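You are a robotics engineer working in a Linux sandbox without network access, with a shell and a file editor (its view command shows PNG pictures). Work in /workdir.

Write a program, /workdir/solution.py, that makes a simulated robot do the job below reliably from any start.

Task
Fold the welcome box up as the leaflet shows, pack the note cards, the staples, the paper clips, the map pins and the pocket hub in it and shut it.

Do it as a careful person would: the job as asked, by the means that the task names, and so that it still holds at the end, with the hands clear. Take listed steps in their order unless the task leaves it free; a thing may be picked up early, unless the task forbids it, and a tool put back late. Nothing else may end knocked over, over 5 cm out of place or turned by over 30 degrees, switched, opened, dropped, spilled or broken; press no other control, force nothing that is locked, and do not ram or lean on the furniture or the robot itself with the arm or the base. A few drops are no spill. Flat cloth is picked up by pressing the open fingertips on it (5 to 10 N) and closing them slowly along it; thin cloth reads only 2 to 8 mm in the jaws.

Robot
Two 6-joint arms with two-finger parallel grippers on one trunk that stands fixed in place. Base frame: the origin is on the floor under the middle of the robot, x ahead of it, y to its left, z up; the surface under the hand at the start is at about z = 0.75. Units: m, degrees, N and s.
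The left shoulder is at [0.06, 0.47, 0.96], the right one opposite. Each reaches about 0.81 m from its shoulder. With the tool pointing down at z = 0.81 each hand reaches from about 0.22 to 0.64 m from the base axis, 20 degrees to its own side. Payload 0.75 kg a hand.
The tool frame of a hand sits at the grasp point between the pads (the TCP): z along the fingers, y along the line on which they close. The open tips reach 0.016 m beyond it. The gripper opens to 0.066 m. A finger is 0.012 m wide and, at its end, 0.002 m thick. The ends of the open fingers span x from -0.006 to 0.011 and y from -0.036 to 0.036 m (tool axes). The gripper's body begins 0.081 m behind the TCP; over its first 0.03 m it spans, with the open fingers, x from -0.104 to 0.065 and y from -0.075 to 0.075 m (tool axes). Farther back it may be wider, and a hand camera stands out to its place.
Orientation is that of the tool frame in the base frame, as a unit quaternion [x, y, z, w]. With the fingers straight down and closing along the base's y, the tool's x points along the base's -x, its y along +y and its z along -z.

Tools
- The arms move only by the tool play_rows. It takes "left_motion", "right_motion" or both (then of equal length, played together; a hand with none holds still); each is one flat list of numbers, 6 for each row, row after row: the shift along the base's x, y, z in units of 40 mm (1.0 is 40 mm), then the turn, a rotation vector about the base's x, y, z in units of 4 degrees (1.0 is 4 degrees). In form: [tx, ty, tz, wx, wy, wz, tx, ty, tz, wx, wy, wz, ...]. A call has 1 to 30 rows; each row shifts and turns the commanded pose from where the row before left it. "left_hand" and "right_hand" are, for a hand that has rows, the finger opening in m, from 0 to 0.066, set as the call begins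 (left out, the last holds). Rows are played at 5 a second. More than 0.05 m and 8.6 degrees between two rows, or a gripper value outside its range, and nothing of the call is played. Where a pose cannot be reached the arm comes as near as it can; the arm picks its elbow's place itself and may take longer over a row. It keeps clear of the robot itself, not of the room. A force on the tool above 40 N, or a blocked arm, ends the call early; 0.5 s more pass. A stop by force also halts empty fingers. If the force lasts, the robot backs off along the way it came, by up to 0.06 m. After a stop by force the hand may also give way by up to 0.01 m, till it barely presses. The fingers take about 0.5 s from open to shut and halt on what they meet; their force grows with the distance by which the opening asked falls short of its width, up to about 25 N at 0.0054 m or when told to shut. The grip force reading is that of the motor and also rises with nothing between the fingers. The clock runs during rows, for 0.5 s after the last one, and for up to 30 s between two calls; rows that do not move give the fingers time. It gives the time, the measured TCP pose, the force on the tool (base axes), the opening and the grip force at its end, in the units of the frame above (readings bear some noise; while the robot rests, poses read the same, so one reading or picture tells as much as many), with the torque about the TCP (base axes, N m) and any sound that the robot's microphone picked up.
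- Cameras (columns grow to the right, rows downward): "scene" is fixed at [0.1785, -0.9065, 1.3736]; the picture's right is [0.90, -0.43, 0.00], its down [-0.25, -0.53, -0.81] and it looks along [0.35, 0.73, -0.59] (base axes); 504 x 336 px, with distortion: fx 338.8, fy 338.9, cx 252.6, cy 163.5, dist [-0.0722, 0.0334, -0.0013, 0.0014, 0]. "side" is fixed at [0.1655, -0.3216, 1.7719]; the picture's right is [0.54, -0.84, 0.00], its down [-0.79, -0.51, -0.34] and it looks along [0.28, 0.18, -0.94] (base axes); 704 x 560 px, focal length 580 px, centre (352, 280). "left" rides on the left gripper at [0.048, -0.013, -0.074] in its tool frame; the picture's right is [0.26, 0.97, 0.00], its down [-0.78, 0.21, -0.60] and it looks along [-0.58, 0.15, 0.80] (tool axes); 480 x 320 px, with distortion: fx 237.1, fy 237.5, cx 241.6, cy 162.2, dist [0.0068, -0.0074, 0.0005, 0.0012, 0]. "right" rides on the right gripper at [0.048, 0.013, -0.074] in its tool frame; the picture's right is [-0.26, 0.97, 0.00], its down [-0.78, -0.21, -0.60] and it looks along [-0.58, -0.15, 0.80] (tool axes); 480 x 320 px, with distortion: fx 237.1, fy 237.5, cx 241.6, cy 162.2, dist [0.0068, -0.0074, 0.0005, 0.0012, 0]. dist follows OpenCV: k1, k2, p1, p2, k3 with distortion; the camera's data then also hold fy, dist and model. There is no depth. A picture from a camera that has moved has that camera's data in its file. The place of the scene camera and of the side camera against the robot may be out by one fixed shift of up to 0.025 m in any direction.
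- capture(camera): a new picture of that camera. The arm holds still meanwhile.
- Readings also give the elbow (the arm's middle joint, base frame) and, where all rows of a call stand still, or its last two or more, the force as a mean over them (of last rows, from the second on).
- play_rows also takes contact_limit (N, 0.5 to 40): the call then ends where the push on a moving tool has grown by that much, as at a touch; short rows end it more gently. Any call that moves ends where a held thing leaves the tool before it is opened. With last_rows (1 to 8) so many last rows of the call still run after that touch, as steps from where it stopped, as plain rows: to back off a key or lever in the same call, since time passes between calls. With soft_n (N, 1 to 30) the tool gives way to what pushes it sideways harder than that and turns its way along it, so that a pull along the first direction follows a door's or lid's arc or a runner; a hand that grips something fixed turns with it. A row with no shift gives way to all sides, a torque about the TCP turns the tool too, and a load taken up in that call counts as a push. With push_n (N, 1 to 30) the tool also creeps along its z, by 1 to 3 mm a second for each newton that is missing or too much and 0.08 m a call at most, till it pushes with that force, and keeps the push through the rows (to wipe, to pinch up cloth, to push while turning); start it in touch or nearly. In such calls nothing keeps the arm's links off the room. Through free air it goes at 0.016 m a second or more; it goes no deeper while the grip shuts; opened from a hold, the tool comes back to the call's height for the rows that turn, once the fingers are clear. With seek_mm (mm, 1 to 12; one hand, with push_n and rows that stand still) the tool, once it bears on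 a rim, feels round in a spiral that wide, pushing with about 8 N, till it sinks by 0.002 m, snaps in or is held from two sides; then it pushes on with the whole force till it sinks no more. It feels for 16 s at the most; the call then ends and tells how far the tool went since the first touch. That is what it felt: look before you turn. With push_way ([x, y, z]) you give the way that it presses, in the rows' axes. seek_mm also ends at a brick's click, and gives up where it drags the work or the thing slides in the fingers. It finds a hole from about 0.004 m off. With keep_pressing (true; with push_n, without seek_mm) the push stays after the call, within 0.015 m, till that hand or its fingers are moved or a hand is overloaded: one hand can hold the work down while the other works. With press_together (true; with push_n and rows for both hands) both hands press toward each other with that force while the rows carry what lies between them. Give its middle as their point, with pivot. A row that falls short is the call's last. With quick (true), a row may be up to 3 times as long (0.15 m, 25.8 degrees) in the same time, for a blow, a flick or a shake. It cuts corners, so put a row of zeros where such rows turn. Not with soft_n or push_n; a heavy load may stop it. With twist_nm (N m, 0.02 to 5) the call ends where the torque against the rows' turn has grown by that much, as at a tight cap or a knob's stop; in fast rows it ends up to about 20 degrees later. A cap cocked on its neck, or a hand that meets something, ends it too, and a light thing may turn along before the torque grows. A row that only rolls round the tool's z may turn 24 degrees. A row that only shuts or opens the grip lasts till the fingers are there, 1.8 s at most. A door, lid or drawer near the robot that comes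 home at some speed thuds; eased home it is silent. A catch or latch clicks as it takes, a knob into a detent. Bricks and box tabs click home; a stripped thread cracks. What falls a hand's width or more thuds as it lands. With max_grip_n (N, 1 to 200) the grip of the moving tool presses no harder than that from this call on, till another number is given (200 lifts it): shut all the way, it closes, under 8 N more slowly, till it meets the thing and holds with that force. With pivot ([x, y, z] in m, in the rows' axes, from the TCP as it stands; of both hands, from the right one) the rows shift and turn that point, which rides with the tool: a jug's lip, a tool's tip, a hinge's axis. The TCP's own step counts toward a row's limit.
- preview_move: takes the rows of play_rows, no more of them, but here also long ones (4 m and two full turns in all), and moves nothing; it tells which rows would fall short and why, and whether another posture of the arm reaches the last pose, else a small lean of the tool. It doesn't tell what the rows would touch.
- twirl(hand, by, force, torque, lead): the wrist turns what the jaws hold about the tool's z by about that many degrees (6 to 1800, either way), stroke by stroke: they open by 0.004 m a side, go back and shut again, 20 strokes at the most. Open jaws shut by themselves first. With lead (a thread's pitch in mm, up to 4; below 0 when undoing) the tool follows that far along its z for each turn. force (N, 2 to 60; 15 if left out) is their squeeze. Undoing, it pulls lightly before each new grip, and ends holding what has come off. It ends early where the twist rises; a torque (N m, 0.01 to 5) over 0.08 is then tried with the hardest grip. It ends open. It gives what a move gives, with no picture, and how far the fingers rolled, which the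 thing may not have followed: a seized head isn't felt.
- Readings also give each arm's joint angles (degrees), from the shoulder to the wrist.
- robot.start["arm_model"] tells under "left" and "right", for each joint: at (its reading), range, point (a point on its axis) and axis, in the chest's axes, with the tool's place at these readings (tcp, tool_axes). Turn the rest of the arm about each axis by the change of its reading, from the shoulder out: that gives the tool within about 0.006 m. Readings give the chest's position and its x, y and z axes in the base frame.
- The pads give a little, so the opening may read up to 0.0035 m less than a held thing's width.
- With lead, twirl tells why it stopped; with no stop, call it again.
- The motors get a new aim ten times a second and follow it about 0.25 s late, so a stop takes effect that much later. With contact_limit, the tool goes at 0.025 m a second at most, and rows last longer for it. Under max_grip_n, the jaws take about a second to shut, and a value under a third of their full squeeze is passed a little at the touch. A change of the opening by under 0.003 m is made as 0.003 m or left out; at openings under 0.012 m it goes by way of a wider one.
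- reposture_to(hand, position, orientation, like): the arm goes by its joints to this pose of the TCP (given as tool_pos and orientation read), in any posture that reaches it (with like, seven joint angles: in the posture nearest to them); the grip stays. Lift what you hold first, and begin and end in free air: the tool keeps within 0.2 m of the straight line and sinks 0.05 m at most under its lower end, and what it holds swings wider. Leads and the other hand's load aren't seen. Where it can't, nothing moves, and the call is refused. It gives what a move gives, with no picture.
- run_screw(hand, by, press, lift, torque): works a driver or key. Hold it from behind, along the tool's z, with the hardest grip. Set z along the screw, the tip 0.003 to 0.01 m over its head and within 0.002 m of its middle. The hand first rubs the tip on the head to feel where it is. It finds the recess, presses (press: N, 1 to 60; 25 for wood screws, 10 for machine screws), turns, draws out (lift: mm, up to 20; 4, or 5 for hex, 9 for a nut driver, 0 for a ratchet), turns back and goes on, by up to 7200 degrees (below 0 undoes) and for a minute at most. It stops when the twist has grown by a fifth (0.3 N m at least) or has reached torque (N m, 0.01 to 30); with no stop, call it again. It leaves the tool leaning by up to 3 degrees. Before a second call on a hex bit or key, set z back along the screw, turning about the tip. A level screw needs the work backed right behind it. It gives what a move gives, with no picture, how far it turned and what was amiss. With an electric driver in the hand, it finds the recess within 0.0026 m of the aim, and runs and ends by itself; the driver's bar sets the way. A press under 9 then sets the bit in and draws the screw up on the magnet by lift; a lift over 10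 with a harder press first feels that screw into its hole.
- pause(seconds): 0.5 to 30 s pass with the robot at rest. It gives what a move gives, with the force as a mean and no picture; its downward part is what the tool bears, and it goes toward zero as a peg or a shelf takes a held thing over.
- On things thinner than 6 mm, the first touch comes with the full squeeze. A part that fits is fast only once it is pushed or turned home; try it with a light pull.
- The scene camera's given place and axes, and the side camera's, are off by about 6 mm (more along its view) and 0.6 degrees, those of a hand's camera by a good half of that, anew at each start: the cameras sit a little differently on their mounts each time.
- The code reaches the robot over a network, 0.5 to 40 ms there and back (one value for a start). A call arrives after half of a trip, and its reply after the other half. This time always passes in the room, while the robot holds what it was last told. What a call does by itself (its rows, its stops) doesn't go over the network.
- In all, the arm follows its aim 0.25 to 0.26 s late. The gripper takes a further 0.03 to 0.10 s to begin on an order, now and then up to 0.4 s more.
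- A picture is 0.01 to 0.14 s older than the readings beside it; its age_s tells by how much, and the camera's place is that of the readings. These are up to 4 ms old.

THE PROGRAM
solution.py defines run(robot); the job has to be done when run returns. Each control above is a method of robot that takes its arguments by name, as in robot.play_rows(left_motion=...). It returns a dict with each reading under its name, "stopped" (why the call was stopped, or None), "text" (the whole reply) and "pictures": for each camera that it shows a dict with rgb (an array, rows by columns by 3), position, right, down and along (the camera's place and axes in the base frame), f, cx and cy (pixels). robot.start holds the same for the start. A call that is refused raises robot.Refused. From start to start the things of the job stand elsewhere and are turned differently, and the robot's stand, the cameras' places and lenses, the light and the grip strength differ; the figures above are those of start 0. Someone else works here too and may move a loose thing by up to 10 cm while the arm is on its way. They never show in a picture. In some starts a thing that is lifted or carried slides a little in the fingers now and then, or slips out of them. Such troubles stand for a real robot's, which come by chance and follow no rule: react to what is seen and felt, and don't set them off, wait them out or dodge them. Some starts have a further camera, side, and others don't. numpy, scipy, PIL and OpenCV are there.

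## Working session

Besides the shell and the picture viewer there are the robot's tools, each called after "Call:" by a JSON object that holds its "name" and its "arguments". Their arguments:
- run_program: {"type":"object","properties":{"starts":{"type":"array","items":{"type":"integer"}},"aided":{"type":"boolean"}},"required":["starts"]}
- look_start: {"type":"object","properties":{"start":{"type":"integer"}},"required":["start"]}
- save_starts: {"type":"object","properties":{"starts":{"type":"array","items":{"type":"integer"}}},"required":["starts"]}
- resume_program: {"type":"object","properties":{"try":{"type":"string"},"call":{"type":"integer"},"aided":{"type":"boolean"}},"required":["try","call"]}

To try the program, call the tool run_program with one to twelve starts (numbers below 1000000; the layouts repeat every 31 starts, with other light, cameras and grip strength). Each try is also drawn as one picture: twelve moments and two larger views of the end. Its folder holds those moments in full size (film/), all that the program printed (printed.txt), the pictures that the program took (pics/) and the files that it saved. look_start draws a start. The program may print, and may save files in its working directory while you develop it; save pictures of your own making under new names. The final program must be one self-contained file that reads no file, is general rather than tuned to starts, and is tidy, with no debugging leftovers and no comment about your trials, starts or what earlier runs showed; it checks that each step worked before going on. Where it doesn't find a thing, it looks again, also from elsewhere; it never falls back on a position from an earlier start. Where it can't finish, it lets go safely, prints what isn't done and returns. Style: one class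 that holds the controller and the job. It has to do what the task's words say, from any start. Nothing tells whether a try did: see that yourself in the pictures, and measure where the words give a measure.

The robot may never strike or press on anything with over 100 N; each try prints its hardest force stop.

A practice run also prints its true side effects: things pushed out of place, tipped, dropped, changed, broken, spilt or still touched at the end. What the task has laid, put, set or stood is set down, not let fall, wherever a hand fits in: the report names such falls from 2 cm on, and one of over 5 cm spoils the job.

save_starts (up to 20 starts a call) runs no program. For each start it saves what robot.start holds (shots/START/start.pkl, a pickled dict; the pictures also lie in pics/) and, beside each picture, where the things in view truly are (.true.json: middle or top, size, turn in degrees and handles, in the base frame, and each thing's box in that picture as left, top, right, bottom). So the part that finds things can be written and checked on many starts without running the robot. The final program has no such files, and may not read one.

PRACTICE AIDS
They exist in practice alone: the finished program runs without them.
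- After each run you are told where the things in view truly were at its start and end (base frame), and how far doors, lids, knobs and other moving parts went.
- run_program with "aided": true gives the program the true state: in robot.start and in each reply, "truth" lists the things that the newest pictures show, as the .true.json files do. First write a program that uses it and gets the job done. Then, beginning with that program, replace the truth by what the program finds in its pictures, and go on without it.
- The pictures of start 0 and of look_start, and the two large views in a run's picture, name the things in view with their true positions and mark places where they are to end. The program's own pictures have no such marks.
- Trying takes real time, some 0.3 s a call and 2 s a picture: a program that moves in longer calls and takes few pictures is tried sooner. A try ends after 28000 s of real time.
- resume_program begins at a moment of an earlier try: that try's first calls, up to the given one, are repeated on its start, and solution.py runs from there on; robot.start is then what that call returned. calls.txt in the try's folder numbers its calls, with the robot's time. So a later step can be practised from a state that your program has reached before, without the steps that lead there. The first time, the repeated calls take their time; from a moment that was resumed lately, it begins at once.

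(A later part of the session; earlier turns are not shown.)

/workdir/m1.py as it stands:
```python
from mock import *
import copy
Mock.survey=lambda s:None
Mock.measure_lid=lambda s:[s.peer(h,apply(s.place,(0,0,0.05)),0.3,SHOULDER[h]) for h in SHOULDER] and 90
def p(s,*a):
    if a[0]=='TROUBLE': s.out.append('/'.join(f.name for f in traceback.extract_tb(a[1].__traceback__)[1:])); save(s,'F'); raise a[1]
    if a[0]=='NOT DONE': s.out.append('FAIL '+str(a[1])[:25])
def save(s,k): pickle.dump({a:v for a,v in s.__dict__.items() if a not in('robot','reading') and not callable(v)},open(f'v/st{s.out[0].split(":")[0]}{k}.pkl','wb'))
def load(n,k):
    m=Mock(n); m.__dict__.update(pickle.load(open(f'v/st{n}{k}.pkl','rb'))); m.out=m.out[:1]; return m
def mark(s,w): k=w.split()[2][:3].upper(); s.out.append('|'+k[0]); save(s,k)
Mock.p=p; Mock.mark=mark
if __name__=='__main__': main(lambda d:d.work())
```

```bash
cd /workdir; ps aux | grep m1.py | head; cat p/1geom.py
```

```text
agent    14385  0.0  0.0   7696  3272 ?        S    09:50   0:00 timeout 1500 python3 m1.py
agent    14446  0.0  0.0   4320  2664 ?        S    09:51   0:00 grep m1.py
"""Folds a roll-end mailer box, packs five goods into it and shuts it."""
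import re
from contextlib import suppress
from functools import lru_cache, partial
from itertools import product
from types import SimpleNamespace as Rec

import cv2
import numpy as np
from scipy.ndimage import gaussian_filter1d
from scipy.optimize import least_squares
from scipy.spatial import cKDTree
from scipy.spatial.transform import Rotation

rad, deg, norm = np.radians, np.degrees, np.linalg.norm
TABLE = 0.75
TRAY = np.array([0.085, 0.15, 0.008])                     # half width, half length, height
OTHER = {"left": "right", "right": "left"}

# The arms: shoulders, joint signs, limits and axes, link masses (link, kg, centre).
SHOULDER = {"left": np.array([0.06, 0.47, 0.96]), "right": np.array([0.06, -0.47, 0.96])}
JOINT_SIGN = {"left": np.array([-1.0, 1, 1, -1, 1, -1]), "right": np.ones(6)}
JOINT_LOW = rad([-175, -104, 2, -175, -105, -175])
JOINT_HIGH = rad([175, 70, 178, 175, 126, 175])
JOINT_AXIS = (2, 1, 1, 2, 1, 2)
MASSES = ((1, 0.79, (0.02, 0, 0.22)), (2, 0.32, (0, 0, 0.105)), (3, 0.41, (0, 0, 0.05)),
          (4, 0.12, (0, 0, 0.047)), (5, 0.6, (-0.012, 0, -0.11)))
GIVE = np.array([1.0, 0.27, 0.27, 2.0, 1.1, 5])           # degrees per N m of a push
SAG = np.array([0, 0.17, 0.22, 1.0, 0.6, 5])              # degrees per N m of these masses
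STICK = np.array([0.25, 0.1, 0.22, 0.1, 0.13, 0.25])      # degrees lost to friction
STICK_LOAD = np.array([0, 0.095, 0.07, 0, 0, 0])          # more of them per N m
TIP, WIDE = 0.016, 0.066                                  # fingertip beyond the TCP; full opening
GOOD, POOR = -6, -45                                      # scores of a way that needs no bettering, and of a useless one
SHIFT_COST = (40, 40, 6)                                  # off the score for sliding the box, per m and per radian

# The blank, lying flat: origin under the middle of its floor, y toward the lid.
BOARD = 0.0028
FRONT = ("front wall", "wall top", "inner wall")
RAISED, SPRUNG, LOCKED, SEATED = (dict(zip(FRONT, angles)) for angles in ((45, 30, 3), (52, 47, 60), (90, 78, 101), (90, 90, 90)))
MIDDLE_HOLDS = [(0, 0.015, BOARD), (0.035, 0.012, BOARD), (-0.035, 0.012, BOARD), (0, 0, BOARD)]
FLOOR_HOLDS = [(0, 0.02, BOARD), (0, 0.05, BOARD), *MIDDLE_HOLDS[1:], (0, 0.072, BOARD)]

# The goods: length, width and height, colour, and their places on the box's floor.
GOODS = {"map pins": Rec(size=(0.048, 0.036, 0.02), colour=(0.4, 0.3, -0.8), berth=(0.054, 0.039)),
         "staples": Rec(size=(0.064, 0.036, 0.017), colour=(-0.7, 0, 0.7), berth=(0.054, -0.025)),
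         "paper clips": Rec(size=(0.054, 0.038, 0.02), colour=(0.8, -0.4, -0.4), berth=(-0.055, -0.028)),
         "note cards": Rec(size=(0.088, 0.054, 0.018), colour=(-0.7, 0.7, 0), berth=(0, 0.008)),
         "pocket hub": Rec(size=(0.056, 0.034, 0.017), colour=None, berth=(-0.054, 0.035))}

# Rolling the front wall shut: the outer fingertip out from and above its crease, tilt, opening, push inward and down.
LOCKING = [(0.1, 0.025, 50, 0.042, 0, 0), (0.066, 0.025, 50, 0.042, 1, 0), (0.047, 0.029, 50, 0.05, 2, 0),
           (0.02, 0.029, 50, 0.05, 5, 2), (0.01, 0.027, 50, 0.046, 6, 6), (0.004, 0.023, 50, 0.042, 4, 8),
           (0.003, 0.019, 45, 0.042, 3, 9), (0.003, 0.021, 32, 0.046, 7, 9), (0.003, 0.024, 17, 0.046, 6, 9),
           (0.003, 0.021, 10, 0.042, 2, 8), (0.003, 0.016, 3, 0.035, 2, 7), (0.002, 0.009, -4, 0.029, 2, 10),
           (0.002, 0.006, -7, 0.029, 1, 15), (0.002, 0.006, -7, 0.029, 1, 1), (0.002, 0.006, -7, 0.009, 0, 0)]
RELOCKING = [(0.01, 0.07, -7, 0.029, 0, 0), (0.007, 0.008, -7, 0.029, 0, 0), *LOCKING[-2:]]
# Bringing the lid over: the angles of the back wall and the lid, the fingertips' way along the lid, the tool's tilt.
SWEEP = [(60, 4, 0.095, 65), (80, 6, 0.06, 60), (90, 10, 0.045, 55), (90, 25, 0.042, 54), (90, 40, 0.042, 53),
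         (90, 50, 0.046, 52), (90, 58, 0.05, 52)]


def both_sides(half):
    return half + [(-x, y) for x, y in half[::-1]]


def blank_panels():
    """Each panel's parent, a point of its crease, its way out from there, and its outline."""
    panels = {
        "floor": (None, (0, 0), (1, 0), both_sides([(0.1015, -0.0816), (0.1015, 0.0816)])),
        "front wall": ("floor", (0, -0.0816), (0, -1), both_sides([(0.1023, -0.1295), (0.1023, -0.0816)])),
        "wall top": ("front wall", (0, -0.1295), (0, -1), both_sides([(0.099, -0.1364), (0.099, -0.1295)])),
        "inner wall": ("wall top", (0, -0.1364), (0, -1), both_sides(
            [(0.039, -0.1835), (0.041, -0.1868), (0.072, -0.1868), (0.074, -0.1835), (0.0954, -0.1835), (0.099, -0.1364)])),
        "back wall": ("floor", (0, 0.0816), (0, 1), both_sides([(0.101, 0.0816), (0.101, 0.1291)])),
        "lid": ("back wall", (0, 0.1291), (0, 1), both_sides([(0.0968, 0.1291), (0.0968, 0.2823)])),
        "lid flap": ("lid", (0, 0.2823), (0, 1), both_sides([(0.0922, 0.2823), (0.08, 0.321)])),
    }
    paired = {
        "side": ("floor", (0.1015, 0), (1, 0),
                 [(0.1015, -0.0782), (0.149, -0.0782), (0.149, 0.0782), (0.1015, 0.0782)]),
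        "front ear": ("side", (0.126, -0.0782), (0, -1),
                      [(0.1045, -0.1395), (0.1374, -0.1395), (0.1475, -0.1187), (0.1475, -0.0782),
                       (0.1045, -0.0782)]),
        "back ear": ("side", (0.126, 0.0782), (0, 1),
                     [(0.1045, 0.0782), (0.1475, 0.0782), (0.1475, 0.113), (0.137, 0.132), (0.1045, 0.132)]),
        "lid wing": ("lid", (0.0968, 0.219), (1, 0),
                     [(0.0968, 0.135), (0.1087, 0.139), (0.121, 0.1494), (0.131, 0.1643), (0.137, 0.1785),
                      (0.137, 0.259), (0.0968, 0.2745)]),
    }
    for side, s in (("right ", 1), ("left ", -1)):
        for name, (parent, at, out, outline) in paired.items():
            panels[side + name] = (side + parent if parent == "side" else parent, (s * at[0], at[1]),
                                   (s * out[0], out[1]), [(s * x, y) for x, y in outline[::s]])
    return {name: Rec(parent=parent, outline=np.array(outline),
                      extent=((*np.min(outline, 0), 0), (*np.max(outline, 0), BOARD)),
                      crease=pose([*at, BOARD / 2], rot_z(np.arctan2(out[1], out[0]))))
            for name, (parent, at, out, outline) in panels.items()}


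def rot_x(a):
    c, s = np.cos(a), np.sin(a)
    return np.array([[1, 0, 0], [0, c, -s], [0, s, c]])


def rot_y(a):
    c, s = np.cos(a), np.sin(a)
    return np.array([[c, 0, s], [0, 1, 0], [-s, 0, c]])


def rot_z(a):
    c, s = np.cos(a), np.sin(a)
    return np.array([[c, -s, 0], [s, c, 0], [0, 0, 1]])


def rot_vector(R):
    return cv2.Rodrigues(np.array(R, float))[0].ravel()


def rot_matrix(v):
    return cv2.Rodrigues(np.array(v, float))[0]


def pose(p=(0, 0, 0), R=np.eye(3)):
    T = np.eye(4)
    T[:3, :3], T[:3, 3] = R, p
    return T


def inverse(T):
    return pose(-T[:3, :3].T @ T[:3, 3], T[:3, :3].T)


def apply(T, points):
    return np.asarray(points, float) @ T[:3, :3].T + T[:3, 3]


def unit(v):
    return np.asarray(v, float) / norm(v)


def wrap(a):
    return (a + np.pi) % (2 * np.pi) - np.pi


def heading(T):
    return np.arctan2(T[1, 0], T[0, 0])


def axes(z, y):
    """The orientation with this z axis and its y axis nearest to the given one."""
    z = unit(z)
    y = unit(np.asarray(y, float) - z * np.dot(y, z))
    return np.c_[np.cross(y, z), y, z]


def blend(A, B, s):
    turn = rot_matrix(rot_vector(B[:3, :3] @ A[:3, :3].T) * s)
    return pose(A[:3, 3] + (B[:3, 3] - A[:3, 3]) * s, turn @ A[:3, :3])


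def in_rows(start, path, speed, spin):
    """The poses, five a second, that follow a path at these speeds (m/s, degrees/s)."""
    rows = []
    for goal in path:
        seconds = max(norm(goal[:3, 3] - start[:3, 3]) / speed,
                      deg(norm(rot_vector(goal[:3, :3] @ start[:3, :3].T))) / spin)
        n = max(1, int(np.ceil(5 * seconds)))
        rows += [blend(start, goal, (i + 1) / n) for i in range(n)]
        start = goal
    return rows


def as_rows(poses):
    return [float(v) for A, B in zip(poses, poses[1:])
            for v in (*(B[:3, 3] - A[:3, 3]) / 0.04, *deg(rot_vector(B[:3, :3] @ A[:3, :3].T)) / 4)]


def tip_at(frame, point, R, tool_point=(0, 0, TIP)):
    """The tool pose that puts a point of the tool on a point of the frame, turned by R in that frame."""
    return frame @ pose(np.asarray(point, float) - R @ np.asarray(tool_point, float), R)


def leaning(hand, point, tilt, roll=0, swing=0):
    """The fingertips on a point, the tool tilted back toward its shoulder or, by swing, past it."""
    out = point - SHOULDER[hand]
    return tip_at(pose(), point, rot_z(np.arctan2(out[1], out[0]) + rad(swing)) @ rot_y(-rad(tilt)) @ DOWN @ rot_z(rad(roll)))


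def nearer_hand(T):
    return "left" if T[1, 3] > 0 else "right"


def link_frames(hand, q):
    frames = [pose(SHOULDER[hand], rot_z(q[0]))]
    for p, R in (((0, 0, 0), rot_y(q[1])), ((0.05955, 0, 0.3), rot_y(q[2])), ((0, 0, 0.2), rot_z(q[3])),
                 ((0, 0, 0.1), rot_y(q[4])), ((0, 0, 0.1998), rot_z(q[5]))):
        frames.append(frames[-1] @ pose(p, R))
    return frames


def forward(hand, q):
    return link_frames(hand, q)[-1]


def joints_for(hand, T, near=None):
    """The joint angles of a tool pose, or None where it is too far."""
    wrist = T[:3, 3] - 0.1998 * T[:3, 2] - SHOULDER[hand]
    upper, fore, crook = np.hypot(0.05955, 0.3), 0.3, np.arctan2(0.05955, 0.3)
    c = (wrist @ wrist - upper ** 2 - fore ** 2) / (2 * upper * fore)
    if abs(c) > 0.985:
        return None
    bend = np.arccos(c)
    q1 = np.arctan2(wrist[1], wrist[0])
    q2 = np.arctan2(norm(wrist[:2]), wrist[2]) - np.arctan2(fore * np.sin(bend), upper + fore * c) - crook
    M = (rot_z(q1) @ rot_y(q2 + bend + crook)).T @ T[:3, :3]
    q = np.array([q1, q2, bend + crook, np.arctan2(M[1, 2], M[0, 2]), np.arccos(np.clip(M[2, 2], -1, 1)),
                  np.arctan2(M[2, 1], -M[2, 0])])
    if near is None:
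        return q
    both = (q, q + [0, 0, 0, np.pi, -2 * q[4], np.pi])
    return min((near + wrap(x - near) for x in both), key=lambda x: np.abs(x - near).sum())


def joint_room(q):
    return -99 if q is None else deg(min((q - JOINT_LOW).min(), (JOINT_HIGH - q).min()))


def ease(q):
    """Scores a posture: zero where it is well clear of the joints' limits, the straight wrist and the straight elbow."""
    if q is None:
        return -np.inf
    elbow, roll, wrist = deg(q[2:5])
    return (min(0, joint_room(q) - 15) + 0.3 * min(0, elbow - 55) + min(0, 95 - abs(roll))
            + 0.5 * min(0, wrist - 20) + 3 * min(0, wrist - 13) - 0.5 * abs(q[5]))


def tightness(room):
    """Scores a clearance: zero where it is ample."""
    return 2000 * min(0, room - 0.005) if room > -0.004 else -np.inf


def joint_path(hand, poses, q=None):
    """Joint angles along poses, with more rows where the wrist swings; None where the arm can't follow."""
    path = []
    for T in poses:
        goals = [T]
        while goals:
            new = joints_for(hand, goals[-1], q)
            if joint_room(new) < 4 or new[4] < rad(7) or len(goals) > 4:
                return None
            if q is not None and np.abs(new - q).max() > rad(10):
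                goals.append(blend(forward(hand, q), goals[-1], 0.5))
            else:
                q = new
                path.append(q)
                goals.pop()
    return path


def joint_torques(frames, link, point, force):
    """What a force at a point of a link asks of each joint."""
    return np.array([np.cross(point - T[:3, 3], force) @ T[:3, k] if j <= link else 0.0
                     for j, (T, k) in enumerate(zip(frames, JOINT_AXIS))])


def weight_torques(frames):
    return sum(joint_torques(frames, link, apply(frames[link], centre), (0, 0, -9.81 * mass))
               for link, mass, centre in MASSES)


def panel_frames(place, angles):
    """For each panel, what takes its points from the flat blank to the room."""
    frames = {}
    for name, panel in PANELS.items():
        frames[name] = place if panel.parent is None else (
            frames[panel.parent] @ panel.crease @ pose(R=rot_y(-rad(angles[name]))) @ inverse(panel.crease))
    return frames


@lru_cache(None)
def hand_points(opening):
    """Points on the fingers, and points on the rest of the hand, in the tool frame."""
    fingers = [(0.0025 + sx * (0.0055 + 0.33 * min(d, 0.068)), sy * (opening / 2 + y), TIP - d)
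               for d in (0, 0.012, 0.024, 0.036, 0.05, 0.07, 0.09) for sx in (-1, 0, 1) for sy in (-1, 1)
               for y in (0.1 * d, min(0.0017 + 0.45 * d, 0.017 + 0.14 * d))]
    body = [(x, y, z) for x in (-0.024, 0.028) for y in np.linspace(-0.072, 0.072, 7) for z in (-0.075, -0.11)]
    body += [(x, y, z) for y in (-0.025, 0.025) for x, z in (
        (0.065, -0.078), (0.06, -0.105), (-0.07, -0.1), (-0.095, -0.09), (-0.115, -0.085), (-0.125, -0.12),
        (-0.095, -0.15), (-0.06, -0.17), (0.035, -0.14), (0.035, -0.17), (0.03, -0.21), (-0.03, -0.21))]
    return np.array(fingers), np.array(body)


def arm_points(hand, q, opening):
    """Points on the fingers, and points on the rest of the hand and the forearm, in the room."""
    frames = link_frames(hand, q)
    fingers, body = (apply(frames[5], points) for points in hand_points(round(opening, 3)))
    forearm = [(x, y, z) for z in (0, 0.06, 0.12, 0.18, 0.24, 0.29) for x, y in ((0.03, 0), (-0.02, 0.04), (-0.02, -0.04))]
    return fingers, np.vstack([body, apply(frames[2], forearm)])


def outside(points, low, high):
    """How far points lie outside a box with these corners; below zero inside it."""
    over = np.maximum(np.asarray(low) - points, points - np.asarray(high))
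    return norm(np.maximum(over, 0), axis=-1) + np.minimum(over.max(-1), 0)


def jaw_gap(length, pin, angle, tilt):
    """The opening that holds a panel at an angle, one fingertip resting this far inside its crease."""
    a, t = rad(angle), rad(tilt)
    if angle - tilt > 84:                                 # the other one's tip is on the panel's face
        return (BOARD / 2 * (1 + np.cos(a)) + pin * np.sin(a)) / np.sin(a - t)
    return (pin * np.cos(t) + length * np.cos(a - t) + BOARD / 2 * (np.sin(a - t) - np.sin(t))
            - 0.1 * (length * np.sin(a - t) - pin * np.sin(t)))


class Trouble(Exception):
    """A step can't be done or didn't work."""
```

```bash
cd /workdir; cat p/2arm.py p/8run.py
```

```text
class BoxPacker:
    """Drives both arms, keeps a model of the box and the goods up to date, and does the job."""

    def __init__(self, robot):
        self.robot = robot
        self.reading = robot.start
        self.arm = {hand: Rec(mount=np.eye(4), offset=np.zeros(6), eye=np.eye(4), slack=np.zeros(6), lag=np.zeros(6),
                              force=np.zeros(3), opening=WIDE, busy=False, command=None, q=self.read_joints(hand))
                    for hand in SHOULDER}
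        self.place = None
        self.angle = {name: 0.0 for name in PANELS}
        self.keep = 0.59
        self.bar = POOR
        self.clicks = 0
        self.tray = None
        self.goods = {}
        self.set_down = set()
        self.near_limit = ([0], [0.2])
        self.far_limit = ([0], [0.55])

    # ------------------------------------------------------------------ the arms

    def call(self, control, **arguments):
        try:
            reply = getattr(self.robot, control)(**arguments)
        except self.robot.Refused as refusal:
            raise Trouble(f"{control} was refused: {refusal}") from refusal
        if "left_tool_pos" in reply:
            self.reading = reply
        self.clicks += str(reply.get("heard")).count("click")
        return reply

    def read_pose(self, hand):
        return pose(self.reading[hand + "_tool_pos"],
                    Rotation.from_quat(self.reading[hand + "_orientation"]).as_matrix())

    def read_joints(self, hand):
        return rad(np.array(self.reading[hand + "_joint angles"])[[0, 1, 3, 4, 5, 6]]) * JOINT_SIGN[hand]

    def joints(self, hand):
        """The joint angles at which a faultless arm would have its tool where this one's is."""
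        arm, read = self.arm[hand], self.read_joints(hand)
        q = joints_for(hand, arm.mount @ self.read_pose(hand), read)
        return (read if q is None else q) + arm.offset

    def command_for(self, hand, q):
        return inverse(self.arm[hand].mount) @ forward(hand, q - self.arm[hand].offset)

    def tool(self, hand):
        return forward(hand, self.joints(hand))

    def aim(self, hand):
        return forward(hand, self.arm[hand].q)

    def opening(self, hand):
        return self.reading[hand + "_opening"]

    def reposture(self, hand, q):
        """Goes by the joints; this also makes the commanded pose known, from which rows count."""
        arm = self.arm[hand]
        T = self.command_for(hand, q)
        reply = self.call("reposture_to", hand=hand, position=T[:3, 3].tolist(),
                          orientation=Rotation.from_matrix(T[:3, :3]).as_quat().tolist(),
                          like=np.insert(deg((q - arm.offset) * JOINT_SIGN[hand]), 2, 0).tolist())
        if reply["stopped"]:
            self.settle()
            raise Trouble(f"the {hand} arm stopped: {reply['stopped']}")
        arm.command, arm.q, arm.force = T, q, np.zeros(3)

    def settle(self):
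        """After a stop the commands are where the arms have got to."""
        for hand, arm in self.arm.items():
            arm.command, arm.q, arm.force = self.holding(hand), self.joints(hand), np.zeros(3)

    def holding(self, hand):
        """The command that keeps an arm where it is against its own weight."""
        q = self.read_joints(hand)
        sag = rad(SAG * weight_torques(link_frames(hand, q)))
        return forward(hand, q - sag) @ inverse(forward(hand, q)) @ self.read_pose(hand)

    def true_up(self, hand):
        """In free air, what the tool is off its aim tells how far the command is from what it was taken to be."""
        arm, tool, aim = self.arm[hand], self.tool(hand), self.aim(hand)
        if norm(self.reading[hand + "_ft_force"]) < 15:
            arm.command = pose(arm.command[:3, 3] + tool[:3, 3] - aim[:3, 3], tool[:3, :3] @ aim[:3, :3].T @ arm.command[:3, :3])

    def sync(self, hand):
        self.reposture(hand, self.joints(hand) - rad([0, 1.5, 0, 0, 0, 0]))

    def play(self, hand, path, opening=None, force=None, **options):
        """Plays joint angles as rows, allowing for sag and friction; force is what the fingertips are to exert."""
        arm = self.arm[hand]
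        before = arm.force
        if force is not None:
            arm.force = np.array(force, float)
        if not before.any():
            arm.lag = np.zeros(6)
        if opening is not None:
            options[hand + "_hand"] = arm.opening = float(np.clip(opening, 0, WIDE))
        commands = [arm.command]
        for i, q in enumerate(path):
            frames = link_frames(hand, q)
            weight = weight_torques(frames)
            force = before + (arm.force - before) * min(1, (i + 1) / min(3, len(path)))
            push = joint_torques(frames, 5, apply(frames[5], (0, 0, TIP)), force)
            step = (q - arm.q) / rad(0.15)
            arm.slack = np.clip(step, -0.5, 0.5) if arm.force[2] < -4 else np.clip(arm.slack + step, -1, 1)
            lead = (STICK + STICK_LOAD * abs(weight - 1.4 * push)) * arm.slack + GIVE * push - SAG * weight
            for goal in in_rows(arm.command, [self.command_for(hand, q + arm.lag + rad(lead))], 0.24, 42):
                commands.append(goal)
                arm.q, arm.command = q, goal
        while len(commands) > 1:
            reply = self.call("play_rows", **{hand + "_motion": as_rows(commands[:31])}, **options)
            options.pop(hand + "_hand", None)
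            done = int(re.search(r"row (\d+)", reply["stopped"])[1]) if "left the tool" in str(reply["stopped"]) else 30
            for _ in range(4):
                if "left the tool" in str(reply["stopped"]):  # a panel gave way: both arms take up their loads again
                    back = {hand: commands[done], OTHER[hand]: self.arm[OTHER[hand]].command}
                    reply = self.call("play_rows", **{h + "_motion": as_rows([blend(self.holding(h), T, s / 3) for s in range(4)])
                                                      for h, T in back.items()})
            if reply["stopped"] or any("out of reach" in key for key in reply):
                self.settle()
                raise Trouble(f"the {hand} arm stopped: {reply['stopped'] or 'a row fell short'}")
            commands = commands[done:]

    def move(self, hand, *poses, speed=0.1, spin=30, **options):
        """Goes straight through the poses."""
        path = joint_path(hand, in_rows(self.aim(hand), poses, speed, spin), self.arm[hand].q)
        if path is None:
            raise Trouble(f"the {hand} arm can't follow its path")
        self.play(hand, path, **options)

    def stay(self, hand, rows=1, **options):
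        self.play(hand, [self.arm[hand].q] * rows, **options)

    def await_jaws(self, hand):
        for _ in range(8):
            before = self.opening(hand)
            self.stay(hand)
            if abs(self.opening(hand) - before) < 0.0008:
                break

    def wait(self, seconds):
        self.call("pause", seconds=seconds)

    def room(self, hand, path, opening, touch=0, angles=()):
        """The least clearance along a path; below the height of touch the fingers may meet the box and the table."""
        parts = [arm_points(hand, q, opening) for q in path[::max(1, len(path) // 10)] + path[-1:]]
        fingers, body = (np.vstack(part) for part in zip(*parts))
        whole = np.vstack([fingers, body])
        loose = np.vstack([fingers[fingers[:, 2] > touch], body])
        gaps = [self.furniture_room(whole), loose[:, 2].min() - TABLE - 0.002,
                np.maximum(self.table_room(fingers) - 0.005, 3 * (fingers[:, 2] - TABLE - 0.006)).min()]
        if self.place is not None:
            for name, frame in panel_frames(self.place, self.angle | dict(angles)).items():
                gaps.append(outside(apply(inverse(frame), loose), *PANELS[name].extent).min() - 0.005)
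        return np.nanmin(gaps)

    def apart(self, hand, path, opening):
        """How near a path comes to the other arm."""
        other = self.arm[OTHER[hand]]
        return cKDTree(self.cloud(OTHER[hand], [other.q], other.opening)).query(self.cloud(hand, path, opening))[0].min()

    @staticmethod
    def cloud(hand, path, opening):
        return np.vstack([np.vstack(arm_points(hand, q, opening)) for q in path[::max(1, len(path) // 6)] + path[-1:]])

    def furniture_room(self, points, under=0):
        """How far points stay from the robot's stand (above this height) and shoulders, the tray, and the back of the table."""
        x, y, z = points.T
        gaps = [np.maximum(x - np.where(z < under, 0.08, 0.193), z - 0.86),
                np.maximum(np.hypot(x - 0.06, abs(y) - 0.47) - 0.11, abs(z - 0.97) - 0.12),
                np.interp(y, *self.far_limit) - x + 0.7 * (z - TABLE)]
        if self.tray is not None:
            gaps += [outside(apply(inverse(self.tray), points), -size - (0, 0, 1), size) for size in (TRAY + (0.004, 0.004, 0), TRAY + (-0.015, -0.015, 0.017))]
        return np.min(gaps)

    def table_room(self, points):
        return points[:, 0] - np.interp(points[:, 1], *self.near_limit)

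    def route(self, hand, goal, height, opening):
        """Joint angles up to a height, over, and down to the goal; None where something is in the way."""
        def raised(T):
            return pose((0, 0, max(0, height - T[2, 3]))) @ T

        start = self.aim(hand)
        up = joint_path(hand, in_rows(start, [raised(start)], 0.15, 30), self.arm[hand].q) or [self.arm[hand].q]
        approaches = (joint_path(hand, in_rows(goal, [goal, T], 0.12, 30)) for T in (raised(goal), goal @ pose((0, 0, -0.06)), goal))
        down = next(filter(None, approaches), None)
        if down is None:
            return None
        change = down[-1] - up[-1]
        n = 1 + int(max(deg(np.abs(change[[0, 3, 4, 5]]).sum() + abs(change[1] + change[2])) / 7.5,
                        deg(np.abs(change[:3]).max()) / 3.5))
        over = [up[-1] + change * i / n for i in range(n + 1)]
        lifted = [joints_for(hand, raised(forward(hand, q)), q) for q in over]
        if all(joint_room(q) > 2 and q[4] > rad(7) for q in lifted):
            over = lifted
        least = min(0, self.room(hand, up[-1:], opening), self.room(hand, down[-1:], opening))
        near = min(0.04, self.apart(hand, [up[0], down[0]], opening)) - 0.012
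        if self.room(hand, over, opening) >= least - 1e-4 and all(self.apart(hand, part, opening) > near for part in (up, over, over[1:], down)):
            return up, over, down[::-1]

    def travel(self, hand, goal, height=0.84, detour=True, **options):
        """Goes over everything to a pose; where there is no such way, the other arm and then this one are parked first."""
        opening, q = options.get("opening", self.arm[hand].opening), joints_for(hand, goal)
        if q is None:
            raise Trouble(f"the {hand} arm doesn't reach that far")
        for gap in (0.05, 0.2):
            self.make_room(hand, np.linspace(self.arm[hand].q, q, 6).tolist(), gap)
            if route := next(filter(None, (self.route(hand, goal, height + more, opening) for more in (0, 0.04, 0.08, 0.14, 0.2))), None):
                break
        else:
            if not detour:
                raise Trouble(f"the {hand} arm finds no way")
            self.park(hand)
            return self.travel(hand, goal, height, False, **options)
        up, over, down = route
        self.play(hand, up + over[1:-1] + down[:1], **options)
        self.true_up(hand)
        if np.abs(down[-1] - down[0]).max() > 1e-3:
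            self.play(hand, down)
            self.true_up(hand)

    def park(self, hand):
        goal = leaning(hand, SHOULDER[hand] * (1, 0.9, 1) + (0.27, 0, 0), 10)
        if norm(goal - self.aim(hand)) > 0.02:
            self.travel(hand, goal, 0.9, False)

    def make_room(self, hand, path, gap=0.05):
        """Parks the other arm if it is idle and near this path."""
        other = self.arm[OTHER[hand]]
        if self.apart(hand, path[1:], WIDE) < gap and not other.force.any() and not other.busy:
            self.arm[hand].busy = True
            try:
                self.park(OTHER[hand])
            finally:
                self.arm[hand].busy = False

    def rated(self, ways, pose_of, steps, opening, touch, angles, spread):
        """The ways that their arms follow with ease and room, best first, down to a spread of scores."""
        for way in ways:
            way.score = -way.cost
            for step in (steps[-1], steps[0], steps[len(steps) // 2]):
                if way.score > self.bar:
                    way.score = min(way.score, ease(joints_for(way.hand, pose_of(way, *step))) - way.cost)
        found, bar = [], self.bar
        for way in sorted(ways, key=lambda way: -way.score):
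            if way.score <= bar:
                break
            way.poses = [pose_of(way, *step) for step in steps]
            way.path = joint_path(way.hand, in_rows(way.poses[0], way.poses, 0.2, 40))
            if way.path:
                way.score = min(map(ease, way.path)) - way.cost - 0.5 * np.abs(np.diff(way.path, axis=0)).sum()
                way.score += tightness(self.room(way.hand, way.path, opening, touch, angles)) if way.score > bar else 0
                if way.score > bar:
                    way.cloud, bar = self.cloud(way.hand, way.path, opening), max(bar, way.score - spread)
                    found.append(way)
        return sorted(found, key=lambda way: -way.score)

    def best(self, ways, pose_of, steps, opening, holds=(), moves=(), touch=np.inf):
        """The best way or None; with holds, also the one for the other hand while panels move to these angles."""
        ways = self.rated(ways, pose_of, steps, opening, touch, dict.fromkeys(moves, np.nan), 8 if holds else 0)
        if not ways or not holds:
            return ways[0] if ways else None
        holds = self.rated([hold for hold in holds if any(way.hand != hold.hand for way in ways)], self.over,
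                           [[0.006], [0]], 0.02, holds[0].down[2, 3] + 0.002, moves, 12)
        found, bar = None, self.bar
        for way, hold in product(ways, holds):
            score = min(way.score, hold.score)
            if hold.hand != way.hand and score > bar:
                score += tightness(cKDTree(hold.cloud).query(way.cloud, distance_upper_bound=0.05)[0].min() - 0.04)
                if score > bar:
                    found, bar = Rec(**vars(way) | dict(hold=hold, score=score)), score
        return found

    def press(self, hand, newtons):
        """Bears down with the fingertips, which are in touch; the aim counts from where they really rest."""
        arm = self.arm[hand]
        self.stay(hand, 2, force=(0, 0, -0.5 * newtons))
        arm.lag = self.joints(hand) - arm.q
        self.stay(hand, 2, force=(0, 0, -newtons))

    def catch_up(self, hand):
        """Makes up for most of what a loaded arm trails its aim, unless it pushes hard already."""
        arm = self.arm[hand]
        if norm(self.reading[hand + "_ft_force"]) < 20:
            arm.lag = arm.lag + 0.6 * np.clip(arm.q - self.joints(hand), -rad(2), rad(2))

    # ------------------------------------------------------------------ the job

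    def back_off(self):
        """Takes the load off both hands, opens them a little and draws them out of the work."""
        for hand in sorted(SHOULDER, key=lambda hand: -self.arm[hand].force[2]):
            if self.arm[hand].command is not None and self.aim(hand)[2, 3] < TABLE + 0.16:
                with suppress(Trouble):
                    self.stay(hand, 3, opening=self.opening(hand) + 0.012, max_grip_n=200, force=(0, 0, 0))
                with suppress(Trouble):
                    self.move(hand, self.aim(hand) @ pose((0, 0, -0.05)), speed=0.05)
                with suppress(Trouble):
                    self.let_go(hand, 0.04)

    def persist(self, step, *names, states=({},)):
        """Does a step; after trouble it backs off, looks at the box and the named panels, and tries again."""
        for attempt in range(4):
            try:
                if attempt:
                    self.look(nearer_hand(self.place), *names, states=states)
                return step()
            except Trouble as trouble:
                self.p("TROUBLE", trouble)
                self.back_off()
                if attempt == 3:
                    raise

    def build_front(self):
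        self.persist(self.raise_front, "front wall", "wall top")
        self.persist(self.seat_front, states=(RAISED, SPRUNG, LOCKED))

    def build_back(self):
        self.fold_pair("lid wing", 88, 94)
        self.persist(lambda: self.fold("lid flap", 50, 58), "lid flap")
        self.persist(self.lift_lid, "back wall", "lid")
        self.persist(self.raise_back, "back wall", "lid")

    def work(self):
        steps = {"finding the blank": self.survey, "raising the sides": lambda: self.fold_pair("side", 86.5, 94),
                 "turning the ears in": self.turn_ears, "locking the front wall": self.build_front,
                 "raising the back wall": self.build_back}
        steps |= {f"packing the {name}": partial(self.persist, partial(self.pack, name)) for name in GOODS}
        steps["shutting the lid"] = partial(self.persist, self.shut, "back wall", "lid", "lid flap")
        try:
            for what in list(steps):
                steps[what]()
                self.mark(what)
                del steps[what]
        except Trouble as trouble:
            print(f"Not done: {', '.join(steps)}; {trouble}.")
            self.p("NOT DONE", trouble)
            self.back_off()
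        for hand in SHOULDER:
            with suppress(Trouble):
                self.park(hand)
```

```bash
cd /workdir; cat p/4job.py p/5front.py
```

```text
    # ------------------------------------------------------------------ moving and holding the box

    def crease(self, name, along=0.0, turned=False):
        """The frame on a panel's crease, fixed to its parent or turned with it: x outward, z toward the box's inside."""
        panel = PANELS[name]
        return panel_frames(self.place, self.angle)[name if turned else panel.parent] @ panel.crease @ pose((0, along, 0))

    def arrange(self, plan):
        """Slides the box to the nearest place where the plan finds a good way, and gives that way."""
        for slack in (0, 8, 16, 24):
            place, way = self.search_places(plan, slack, 1.8) or self.search_places(plan, slack, 0.7) or (None, None)
            if place is self.place:
                self.make_room(way.hand, way.path)
                return way
            if place is None:
                break
            self.shift_box(place)
        raise Trouble("there is no place where the hands get at the box")

    def search_places(self, plan, slack, stride):
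        """Tries the places that the box can be slid to, nearest first, skipping those within a stride of a bad one."""
        here, rim = self.place, on_panels(pose(), self.angle, EDGES.panel[::3], EDGES.middle[::3])

        def room(place):
            return min(self.furniture_room(apply(place, rim), TABLE + 0.02) - 0.01,
                       self.table_room(apply(place, [(0, -0.08, 0), (0, 0.08, 0)])).min() - 0.045)

        moves = np.array(list(product(np.arange(-16, 17) * 0.015, np.arange(-13, 14) * 0.03, rad(range(-176, 177, 8)) if self.handles() else [0])))
        moves = moves[np.argsort(norm(moves * SHIFT_COST, axis=1))]
        least, skip, found, best = min(0, room(here)), np.zeros(len(moves), bool), None, 2 * POOR
        for i, (x, y, turn) in enumerate(moves):
            cost = 3 + norm(moves[i] * SHIFT_COST) if i else 0
            if GOOD - slack - cost <= best:
                break
            place = pose((x, y, 0)) @ here @ pose(R=rot_z(turn)) if i else here
            if skip[i] or room(place) < least or any(room(blend(here, place, s)) < least - 0.003 for s in np.linspace(0.1, 0.9, 7)):
                continue
            cost += 300 * max(0, -room(place)) * (i > 0)
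            self.place, self.bar = place, max(POOR, best + cost - 4)
            way = plan()
            self.place, self.bar = here, POOR
            if not way or (i and not self.shift_way(place)):
                skip |= norm((moves - moves[i]) * SHIFT_COST, axis=1) < stride
            elif (score := min(way.score + slack * (i == 0), GOOD - slack) - cost) > best:
                found, best = (place, way), score
            else:
                skip |= norm((moves - moves[i]) * SHIFT_COST, axis=1) < 0.6 * stride
        return found

    def handles(self):
        return [name for name in ("left side", "right side") if self.angle[name] > 75]

    def shift_way(self, goal):
        """To take a standing side near its top, or else to press on the floor, and to slide the box to a place."""
        if self.handles():
            grips = [tip_at(self.crease(name, 0, True), (0.022, 0, 0), axes((-1, lean, -0.1), (0, 0, side)))
                     for name, side, lean in product(self.handles(), (1, -1), (0, -0.5, 0.5))]
            ways = [Rec(hand=hand, grip=grip, cost=20 + 20 * grip[2, 2]) for hand, grip in product(SHOULDER, grips)]
        else:
            ways = [Rec(hand=hand, grip=leaning(hand, apply(self.place, (x, 0.01, BOARD + 0.0001 * tilt)), tilt), cost=0.1 * tilt + 150 * abs(x))
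                    for hand, tilt, x in product(SHOULDER, (0, 20, 35), (0, 0.06, -0.06))]
        return self.best(ways, lambda way, s: blend(self.place, goal, s) @ inverse(self.place) @ way.grip, np.linspace([0], 1, 9), 0.03)

    def shift_box(self, goal):
        way = self.shift_way(goal)
        hand = way.hand
        self.park(OTHER[hand])
        self.travel(hand, pose((0, 0, 0.04)) @ way.grip, opening=0.03 if self.handles() else WIDE, max_grip_n=200)
        self.move(hand, way.grip, speed=0.05)
        if self.handles():
            self.stay(hand, opening=0)
            self.move(hand, *way.poses[1:], speed=0.07, spin=18)
            self.stay(hand, opening=0.024)
        else:
            self.press(hand, 10)
            self.move(hand, *way.poses[1:], speed=0.05, force=3.3 * unit(goal[:3, 3] - self.place[:3, 3]) - (0, 0, 10))
            self.stay(hand, 2, force=(0, 0, -10))
        self.place = goal
        self.let_go(hand, 0.045)
        self.look(hand)

    def holds_at(self, points):
        """The ways in which a hand could hold the box down at one of these points of it."""
        return [Rec(hand=hand, down=leaning(hand, point + (0, 0, 0.008 * np.sin(rad(tilt))), tilt, 0, swing), cost=0.05 * tilt + 0.4 * i)
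                for hand, (i, point), tilt, swing in product(SHOULDER, enumerate(apply(self.place, points)), (10, 28, 38, 46, 54), (0, -30, 30, -60, 60))]

    @staticmethod
    def over(hold, height):
        return pose((0, 0, height)) @ hold.down

    def hold_down(self, hold, newtons):
        self.travel(hold.hand, self.over(hold, 0.02), opening=0.02, max_grip_n=200)
        self.move(hold.hand, hold.down, speed=0.04)
        self.press(hold.hand, newtons)

    def let_go(self, hand, height=0.08):
        """Takes the load off the fingertips without dragging them, and lifts them."""
        start = self.aim(hand)
        inward = unit((SHOULDER[hand] - start[:3, 3]) * (1, 1, 0))
        for lift in ((0, 0, height), (0, 0, height) + 0.3 * height * inward, (0, 0, 0.025), (0, 0, 0.012)):
            poses = [pose((0, 0, z)) @ start for z in (0.0005, 0.001, 0.0015, 0.002, 0.003, 0.006, 0.012) if self.arm[hand].force.any()]
            if joint_path(hand, in_rows(start, poses + [pose(lift) @ start], 0.1, 30), self.arm[hand].q):
                break
        self.move(hand, *poses, pose(lift) @ start, force=(0, 0, 0))

    # ------------------------------------------------------------------ folding

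    def stance(self, way, pin, opening, tilt, z=0.0):
        """One fingertip on the card beside a crease, the other out over the panel, tilted toward the first."""
        z += BOARD / 2 + 0.0015 * np.sin(rad(tilt))
        R, tip = axes((0, 0, -1), (way.side, 0, 0)), (0, -way.side * opening / 2, TIP)
        T = tip_at(way.frame, (-pin, 0, z), rot_y(-rad(tilt)) @ R, tip)
        for _ in range(3 if way.planar and tilt > 0 else 0):
            out = way.frame[:3, :3].T @ (T[:3, 3] - SHOULDER[way.hand])
            lean = np.arctan(out[1] / out[0] * np.sin(rad(tilt)))
            T = tip_at(way.frame, (-pin, 0, z + 0.0055 * abs(np.sin(lean))), rot_y(-rad(tilt)) @ rot_x(lean) @ R, tip)
        return T

    def pinch_way(self, name):
        frame, ways = self.crease(name), []
        for hand, side, planar in product(SHOULDER, (1, -1), (False, True)):
            out = frame[:3, :3].T @ (frame[:3, 3] - SHOULDER[hand])
            if not planar or abs(out[1]) < 0.4 * out[0]:
                ways.append(Rec(hand=hand, frame=frame, side=side, planar=planar, cost=2 * planar))
        steps = [(0.015, WIDE, 0, 0.06), (0.015, WIDE, -3), (0.019, 0.055, 25), (0.019, 0.055, 50), (0.036, 0.025, 50), (0.052, 0.025, 42)]
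        return self.best(ways, self.stance, steps, 0.05)

    def fold(self, name, least, goal):
        """Rolls a panel over, stroke by stroke, till it stays at the least angle or beyond."""
        length = apply(inverse(PANELS[name].crease), np.c_[PANELS[name].outline, PANELS[name].outline[:, 0]])[:, 0].max()
        hold, strokes = goal / self.keep, 0
        while (angle := self.angle[name]) < least:
            if (strokes := strokes + 1) > 10:
                raise Trouble(f"the {name} doesn't stay up")
            way = self.arrange(lambda: self.pinch_way(name))
            self.stroke(way, max(0, angle), length + 0.047 * (name == "wall top"), hold)
            self.angle[name] = min(goal, angle + 15 if angle < 6 else angle + 29)
            self.look(way.hand, name)
            self.p(name, f"hold {hold:.0f} set {self.angle[name]:.1f} score {way.score:.0f}")
            if angle > 0.8 * goal:
                hold = min(170, hold + (goal - self.angle[name]) / self.keep)

    def stroke(self, way, angle, length, goal):
        """One finger pins the card inside the crease; the other takes the panel by its edge and rolls it over."""
        hand, fresh, slides, reach = way.hand, angle < 8, angle > 52, length * np.cos(rad(angle))
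        pin = min(1.1 * length, WIDE - reach - 0.009) if slides else min(0.019, WIDE - reach - 0.0045)
        span = min(WIDE, pin + max(0, reach) + 0.009)
        most = deg(np.arcsin(min(0.766, 0.69 * length / pin))) if slides else min(50, goal - angle - 7)
        bite = jaw_gap(length, pin, angle, 0)
        least = min(jaw_gap(length, pin, goal, most) - 0.001, length - 0.004)

        def stance(opening, tilt, z=0.0):
            return self.stance(way, pin + 0.002 * fresh, opening, tilt, z)

        def on_table(opening, tilt, gap=-0.003, z=0.0):
            return self.stance(way, opening - reach - gap, opening, tilt, z + max(0, -BOARD - opening * rad(tilt)))

        if fresh:                                         # the jaws are to bite just as the outer fingertip leaves the table
            self.travel(hand, on_table(span, -4.2, 0.004, 0.025), 0.8, opening=span, max_grip_n=200)
            self.move(hand, on_table(span, -4.2, 0.004, 0.005), speed=0.06)
            self.move(hand, on_table(span, -4.2, 0.004, -0.001), on_table(span, -4.2), speed=0.012)
            self.press(hand, 23)
            self.move(hand, *map(on_table, np.linspace(span, bite, 4)[1:], (-3.4, -2.2, -1)), opening=max(least, bite - 0.02), max_grip_n=10)
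        else:
            self.travel(hand, stance(span, 0, 0.012 + length * np.sin(rad(angle))), 0.8, opening=span, max_grip_n=200)
            self.move(hand, stance(span, 0, 0.004), speed=0.06)
            self.move(hand, stance(span, 0), speed=0.02)
            self.press(hand, 22)
            if not slides:
                self.move(hand, stance(bite, 0), speed=0.007, opening=max(least, bite - 0.02), max_grip_n=10)
        self.await_jaws(hand)
        self.note(hand, f"closed pin {pin:.3f}")
        down, extra, usual = 21, 0, np.clip(self.reading[hand + "_ft_force"][2], 21, 24)
        for tilts in np.split(most * np.linspace(0, 1, 25) ** 0.85, (5, 10, 14, 18, 22)):
            stiff = fresh and tilts[0] < 30               # a fresh crease resists most as it gives, and more when hurried
            span, grip = self.opening(hand), dict(max_grip_n=11 - tilts[-1] / 10 if length > 0.05 else 12 if stiff else 10)
            if tilts[0]:
                down = np.clip(down + 0.8 * (usual + extra - self.reading[hand + "_ft_force"][2]), 12, 21)
            extra = -6 * (tilts[0] > 30) if slides else 3 * (stiff and length < 0.05)
            if slides:
                asked = max(least, jaw_gap(length, pin, np.interp(tilts[-1], (0, most), (angle + 12, goal)), tilts[-1]) - 0.0025)
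                grip = dict(opening=asked, max_grip_n=18 if tilts[-1] < most else 200)
            spans = np.linspace(span, asked + 0.002 if slides else span - 0.002, len(tilts))
            self.move(hand, *map(stance, spans, tilts), spin=5 if stiff else 30,
                      force=(0, 0, -down - extra) - way.frame[:3, 0] * (5 if stiff else tilts[-1] / 20), **grip)
            self.note(hand, f"tilt {tilts[-1]:.0f}")
            if fresh and self.reading[hand + "_grasp_force"] < 1.5 and self.opening(hand) < length - 0.002:
                break                                     # the edge has slipped off the finger
        else:
            self.wait(7)
        self.stay(hand, force=0.5 * self.arm[hand].force)
        for tilts in np.split(tilts[-1] * np.r_[1, np.linspace(1, 0, 9)], (2, 4, 6)):
            span = min(WIDE, self.opening(hand) + 0.006 / np.sin(rad(tilts[-1] + 1)))
            self.move(hand, *[stance(span, t) for t in tilts], spin=40, opening=span, max_grip_n=200, force=(0, 0, -7))
        self.let_go(hand, 0.055)

    @staticmethod
    def turned(way, angle, lift=0.0):
        """A grip on a panel that stands at this angle."""
        return pose((0, 0, lift)) @ way.frame @ pose(R=rot_y(-rad(angle))) @ way.grip

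    def ear_way(self, name, goal):
        """To take an ear from above and turn it, while the other hand holds the flat end of the box down."""
        frame = self.crease(name)
        up, x = np.sign(frame[2, 1]), np.sign(PANELS[name].crease[0, 3])
        ways = [Rec(hand=hand, frame=frame, cost=0.2 * lean,
                    grip=tip_at(pose(), (0.038 + 0.0006 * lean, up * 0.002, 0), axes((np.tan(rad(lean)), -up, 0), (0, 0, side))))
                for hand, side, lean in product(SHOULDER, (1, -1), (0, 20) if "front" in name else (0,))]
        points = [(-0.08 * x, -0.165, BOARD), (0, -0.165, BOARD), (0.08 * x, -0.165, BOARD), (-0.06 * x, 0.2, BOARD), (-0.06 * x, 0.26, BOARD)]
        return self.best(ways, self.turned, np.linspace([self.angle[name]], goal, 8), 0, self.holds_at(points))

    def fold_ear(self, name, low, high):
        """Turns an ear past its place, or back from it, till it rests between these angles."""
        goal, over = (low + high) / 2, 0
        for _ in range(5):
            angle = self.angle[name]
            if low <= angle <= high:
                return
            turn = min(168, (goal + over) / self.keep) if angle < low else goal
            way = self.arrange(lambda: self.ear_way(name, turn))
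            hand = way.hand
            self.hold_down(way.hold, 14)
            self.travel(hand, self.turned(way, angle, 0.035), 0.83, opening=0.022, max_grip_n=200)
            self.move(hand, self.turned(way, angle), speed=0.06)
            self.stay(hand, opening=0)
            self.move(hand, *[self.turned(way, a, 0.002) for a in np.linspace(angle, turn, 22)], spin=41)
            self.wait(8)
            self.note(hand, "turned")
            self.move(hand, *[self.turned(way, a, 0.002) for a in np.linspace(turn, goal, 9)[1:]], spin=41)
            self.angle[PANELS[name].parent] = 93.0        # this also sets the side upright again
            way.frame = self.crease(name)
            self.move(hand, self.turned(way, goal), speed=0.015)
            self.stay(hand, opening=0.018)
            self.move(hand, self.turned(way, goal, 0.04))
            self.let_go(way.hold.hand)
            self.angle.update({name: goal, PANELS[name].parent: 89.0})
            self.look(hand, name)
            self.p(name, f"turn {turn:.0f} set {self.angle[name]:.1f} score {way.score:.0f}")
            over += np.clip(goal - self.angle[name], 0, 6)
        raise Trouble(f"the {name} doesn't stay turned in")

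    def fold_pair(self, panel, least, goal):
        for name in sorted(("left " + panel, "right " + panel), key=lambda name: -getattr(self.pinch_way(name), "score", -99)):
            self.persist(lambda: self.fold(name, least, goal), name)

    def turn_ears(self):
        for end, low, high in (("back ear", 87, 96), ("front ear", 84, 90)):
            for name in ("left " + end, "right " + end):
                self.look(nearer_hand(self.place), name)
                self.persist(lambda: self.fold_ear(name, low, high), name)

    # ------------------------------------------------------------------ the front wall

    @staticmethod
    def straddle(way, x, z, tilt, opening):
        """The outer fingertip at this place against a crease, the tool tilted away from the box."""
        R = rot_y(rad(tilt)) @ axes((0, 0, -1), (way.side, 0, 0)) @ rot_y(rad(way.lean * np.interp(tilt, (0, 50), (1, way.stays))))
        return tip_at(way.frame, (x, 0, z), R, (0, way.side * opening / 2, TIP))

    def straddle_way(self, name, steps, leans, moves, holds=FLOOR_HOLDS):
        ways = [Rec(hand=hand, side=side, lean=lean, stays=stays, frame=frame, cost=0.08 * abs(lean) * (1 + 2 * stays))
                for frame in (self.crease(name, 0.025), self.crease(name, -0.025))
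                for hand, side, lean, stays in product(SHOULDER, (1, -1), leans, (0, 0.5)) if lean or not stays]
        return self.best(ways, self.straddle, steps, steps[0][3], self.holds_at(holds), moves)

    def raise_front(self):
        """Bends the inner wall up; one finger goes under it and lifts it, with the front wall, on an arc."""
        if self.angle["front wall"] < 8:
            self.fold("wall top", 14, 31)
        walls, top = rad(np.linspace(0, 80, 9)), self.angle["wall top"]
        height, lever = np.interp(top, (14, 30), (0.005, 0.01)), np.interp(top, (20, 50), (0.03, 0.016))
        steps = [(0.114, 0.04, 42, 0.05), (0.109, height, 42, 0.05), (0.05 + lever, 0.005, 44, 0.05)]
        for wall in walls:
            x, _, z = rot_y(-wall) @ ((0.048, 0, 0) + rot_y(-rad(top + 14)) @ (lever, 0, -BOARD / 2))
            steps.append((x, z, 50, 0.05))
        way = self.arrange(lambda: self.straddle_way("front wall", steps, (0, 35, -35), {"front wall": 80, "wall top": 55}, MIDDLE_HOLDS))
        hand = way.hand
        self.hold_down(way.hold, 19)
        self.travel(hand, way.poses[0], 0.86, opening=0.05, max_grip_n=200)
        self.move(hand, *way.poses[1:3], speed=0.05)
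        for wall, T in zip(walls, way.poses[3:]):
            self.move(hand, T, speed=0.04, force=way.frame[:3, :3] @ rot_y(-wall - 0.26) @ (0, 0, 4))
            self.catch_up(hand)
            self.note(hand, f"raise {deg(wall):.0f}")
        self.wait(6)
        self.move(hand, self.straddle(way, 0.1, 0.055, 50, 0.05), force=(0, 0, 0))
        self.angle["front wall"] = 44.0
        self.let_go(way.hold.hand)
        self.look(hand, "front wall", "wall top")
        if self.angle["front wall"] < 30:
            raise Trouble("the front wall didn't stay up")

    def lock_front(self):
        """One finger rolls the inner wall over and down; the other holds the front wall upright against it."""
        steps, leans = LOCKING if self.angle["front wall"] < 75 else RELOCKING, (0, 20, -20, 35, -35, 45, -45)
        way = self.arrange(lambda: self.straddle_way("front wall", [step[:4] for step in steps], leans, {"front wall": 90, "wall top": 90}))
        self.p("lock", way.hand, way.side, way.lean, way.stays, round(way.score))
        hand = way.hand
        self.hold_down(way.hold, 19)
        self.travel(hand, way.poses[0], 0.88, opening=steps[0][3], max_grip_n=200)
        for T, (*_, opening, inward, down) in zip(way.poses[1:], steps[1:]):
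            self.move(hand, T, speed=0.03, spin=14, force=way.frame[:3, :3] @ (-inward, 0, -down), opening=opening * (opening > 0.01))
            self.catch_up(hand)
            self.note(hand, f"lock {_}")
        for _ in range(6):                                # rocking the jaws works the tabs over the floor and into their slots
            self.await_jaws(hand)
            closed = self.opening(hand) < 0.0105
            if self.clicks >= 2:
                break
            for tilt, grip in ((6, 12 if closed else 200), (-7, 200)):
                self.stay(hand, 2, max_grip_n=grip, force=(0, 0, 0 if closed else 1))
                self.move(hand, self.straddle(way, 0.002, 0.006, tilt, self.opening(hand)), spin=14)
        self.stay(hand, 5, max_grip_n=9, force=(0, 0, 0))
        self.stay(hand, opening=0.024 if closed else WIDE, max_grip_n=200)
        self.let_go(hand, 0.06)
        self.let_go(way.hold.hand)
        self.check_front(way.hold.hand, LOCKED if closed else SPRUNG)

    def check_front(self, hand, expected):
        self.angle.update(expected)
        self.look(hand, states=(expected, SPRUNG))
        if self.angle["front wall"] < 75:
            raise Trouble("the front wall sprang open again")

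    def press_on(self, point, newtons):
        """Presses straight down on a point of the box."""
        def plan():
            ways = [Rec(hand=hand, down=tip_at(self.place, point, rot_y(rad(tilt)) @ axes((0, 0, -1), (side, 0, 0)), (0.0025, 0, TIP)), cost=0.2 * abs(tilt))
                    for hand, side, tilt in product(SHOULDER, (1, -1), (0, -15, 15))]
            return self.best(ways, self.over, [[0.04], [0]], 0.02)

        way = self.arrange(plan)
        self.hold_down(way, newtons)
        self.wait(3)
        self.note(way.hand, "pressed")
        self.let_go(way.hand, 0.04)

    def seat_front(self):
        """Locks the front wall, and presses on its top till both tabs have clicked home."""
        if self.angle["front wall"] < 75 or not self.clicks:
            self.clicks = 0
            self.lock_front()
        for x in (0, 0.056, -0.056):
            self.press_on((x, -0.0756, 0.051), 24)
            self.p("clicks", self.clicks)
            if not self.clicks:
                raise Trouble("the tabs don't go into their slots")
            self.check_front(nearer_hand(self.place), SEATED)
            if self.clicks >= 2:
                break
```

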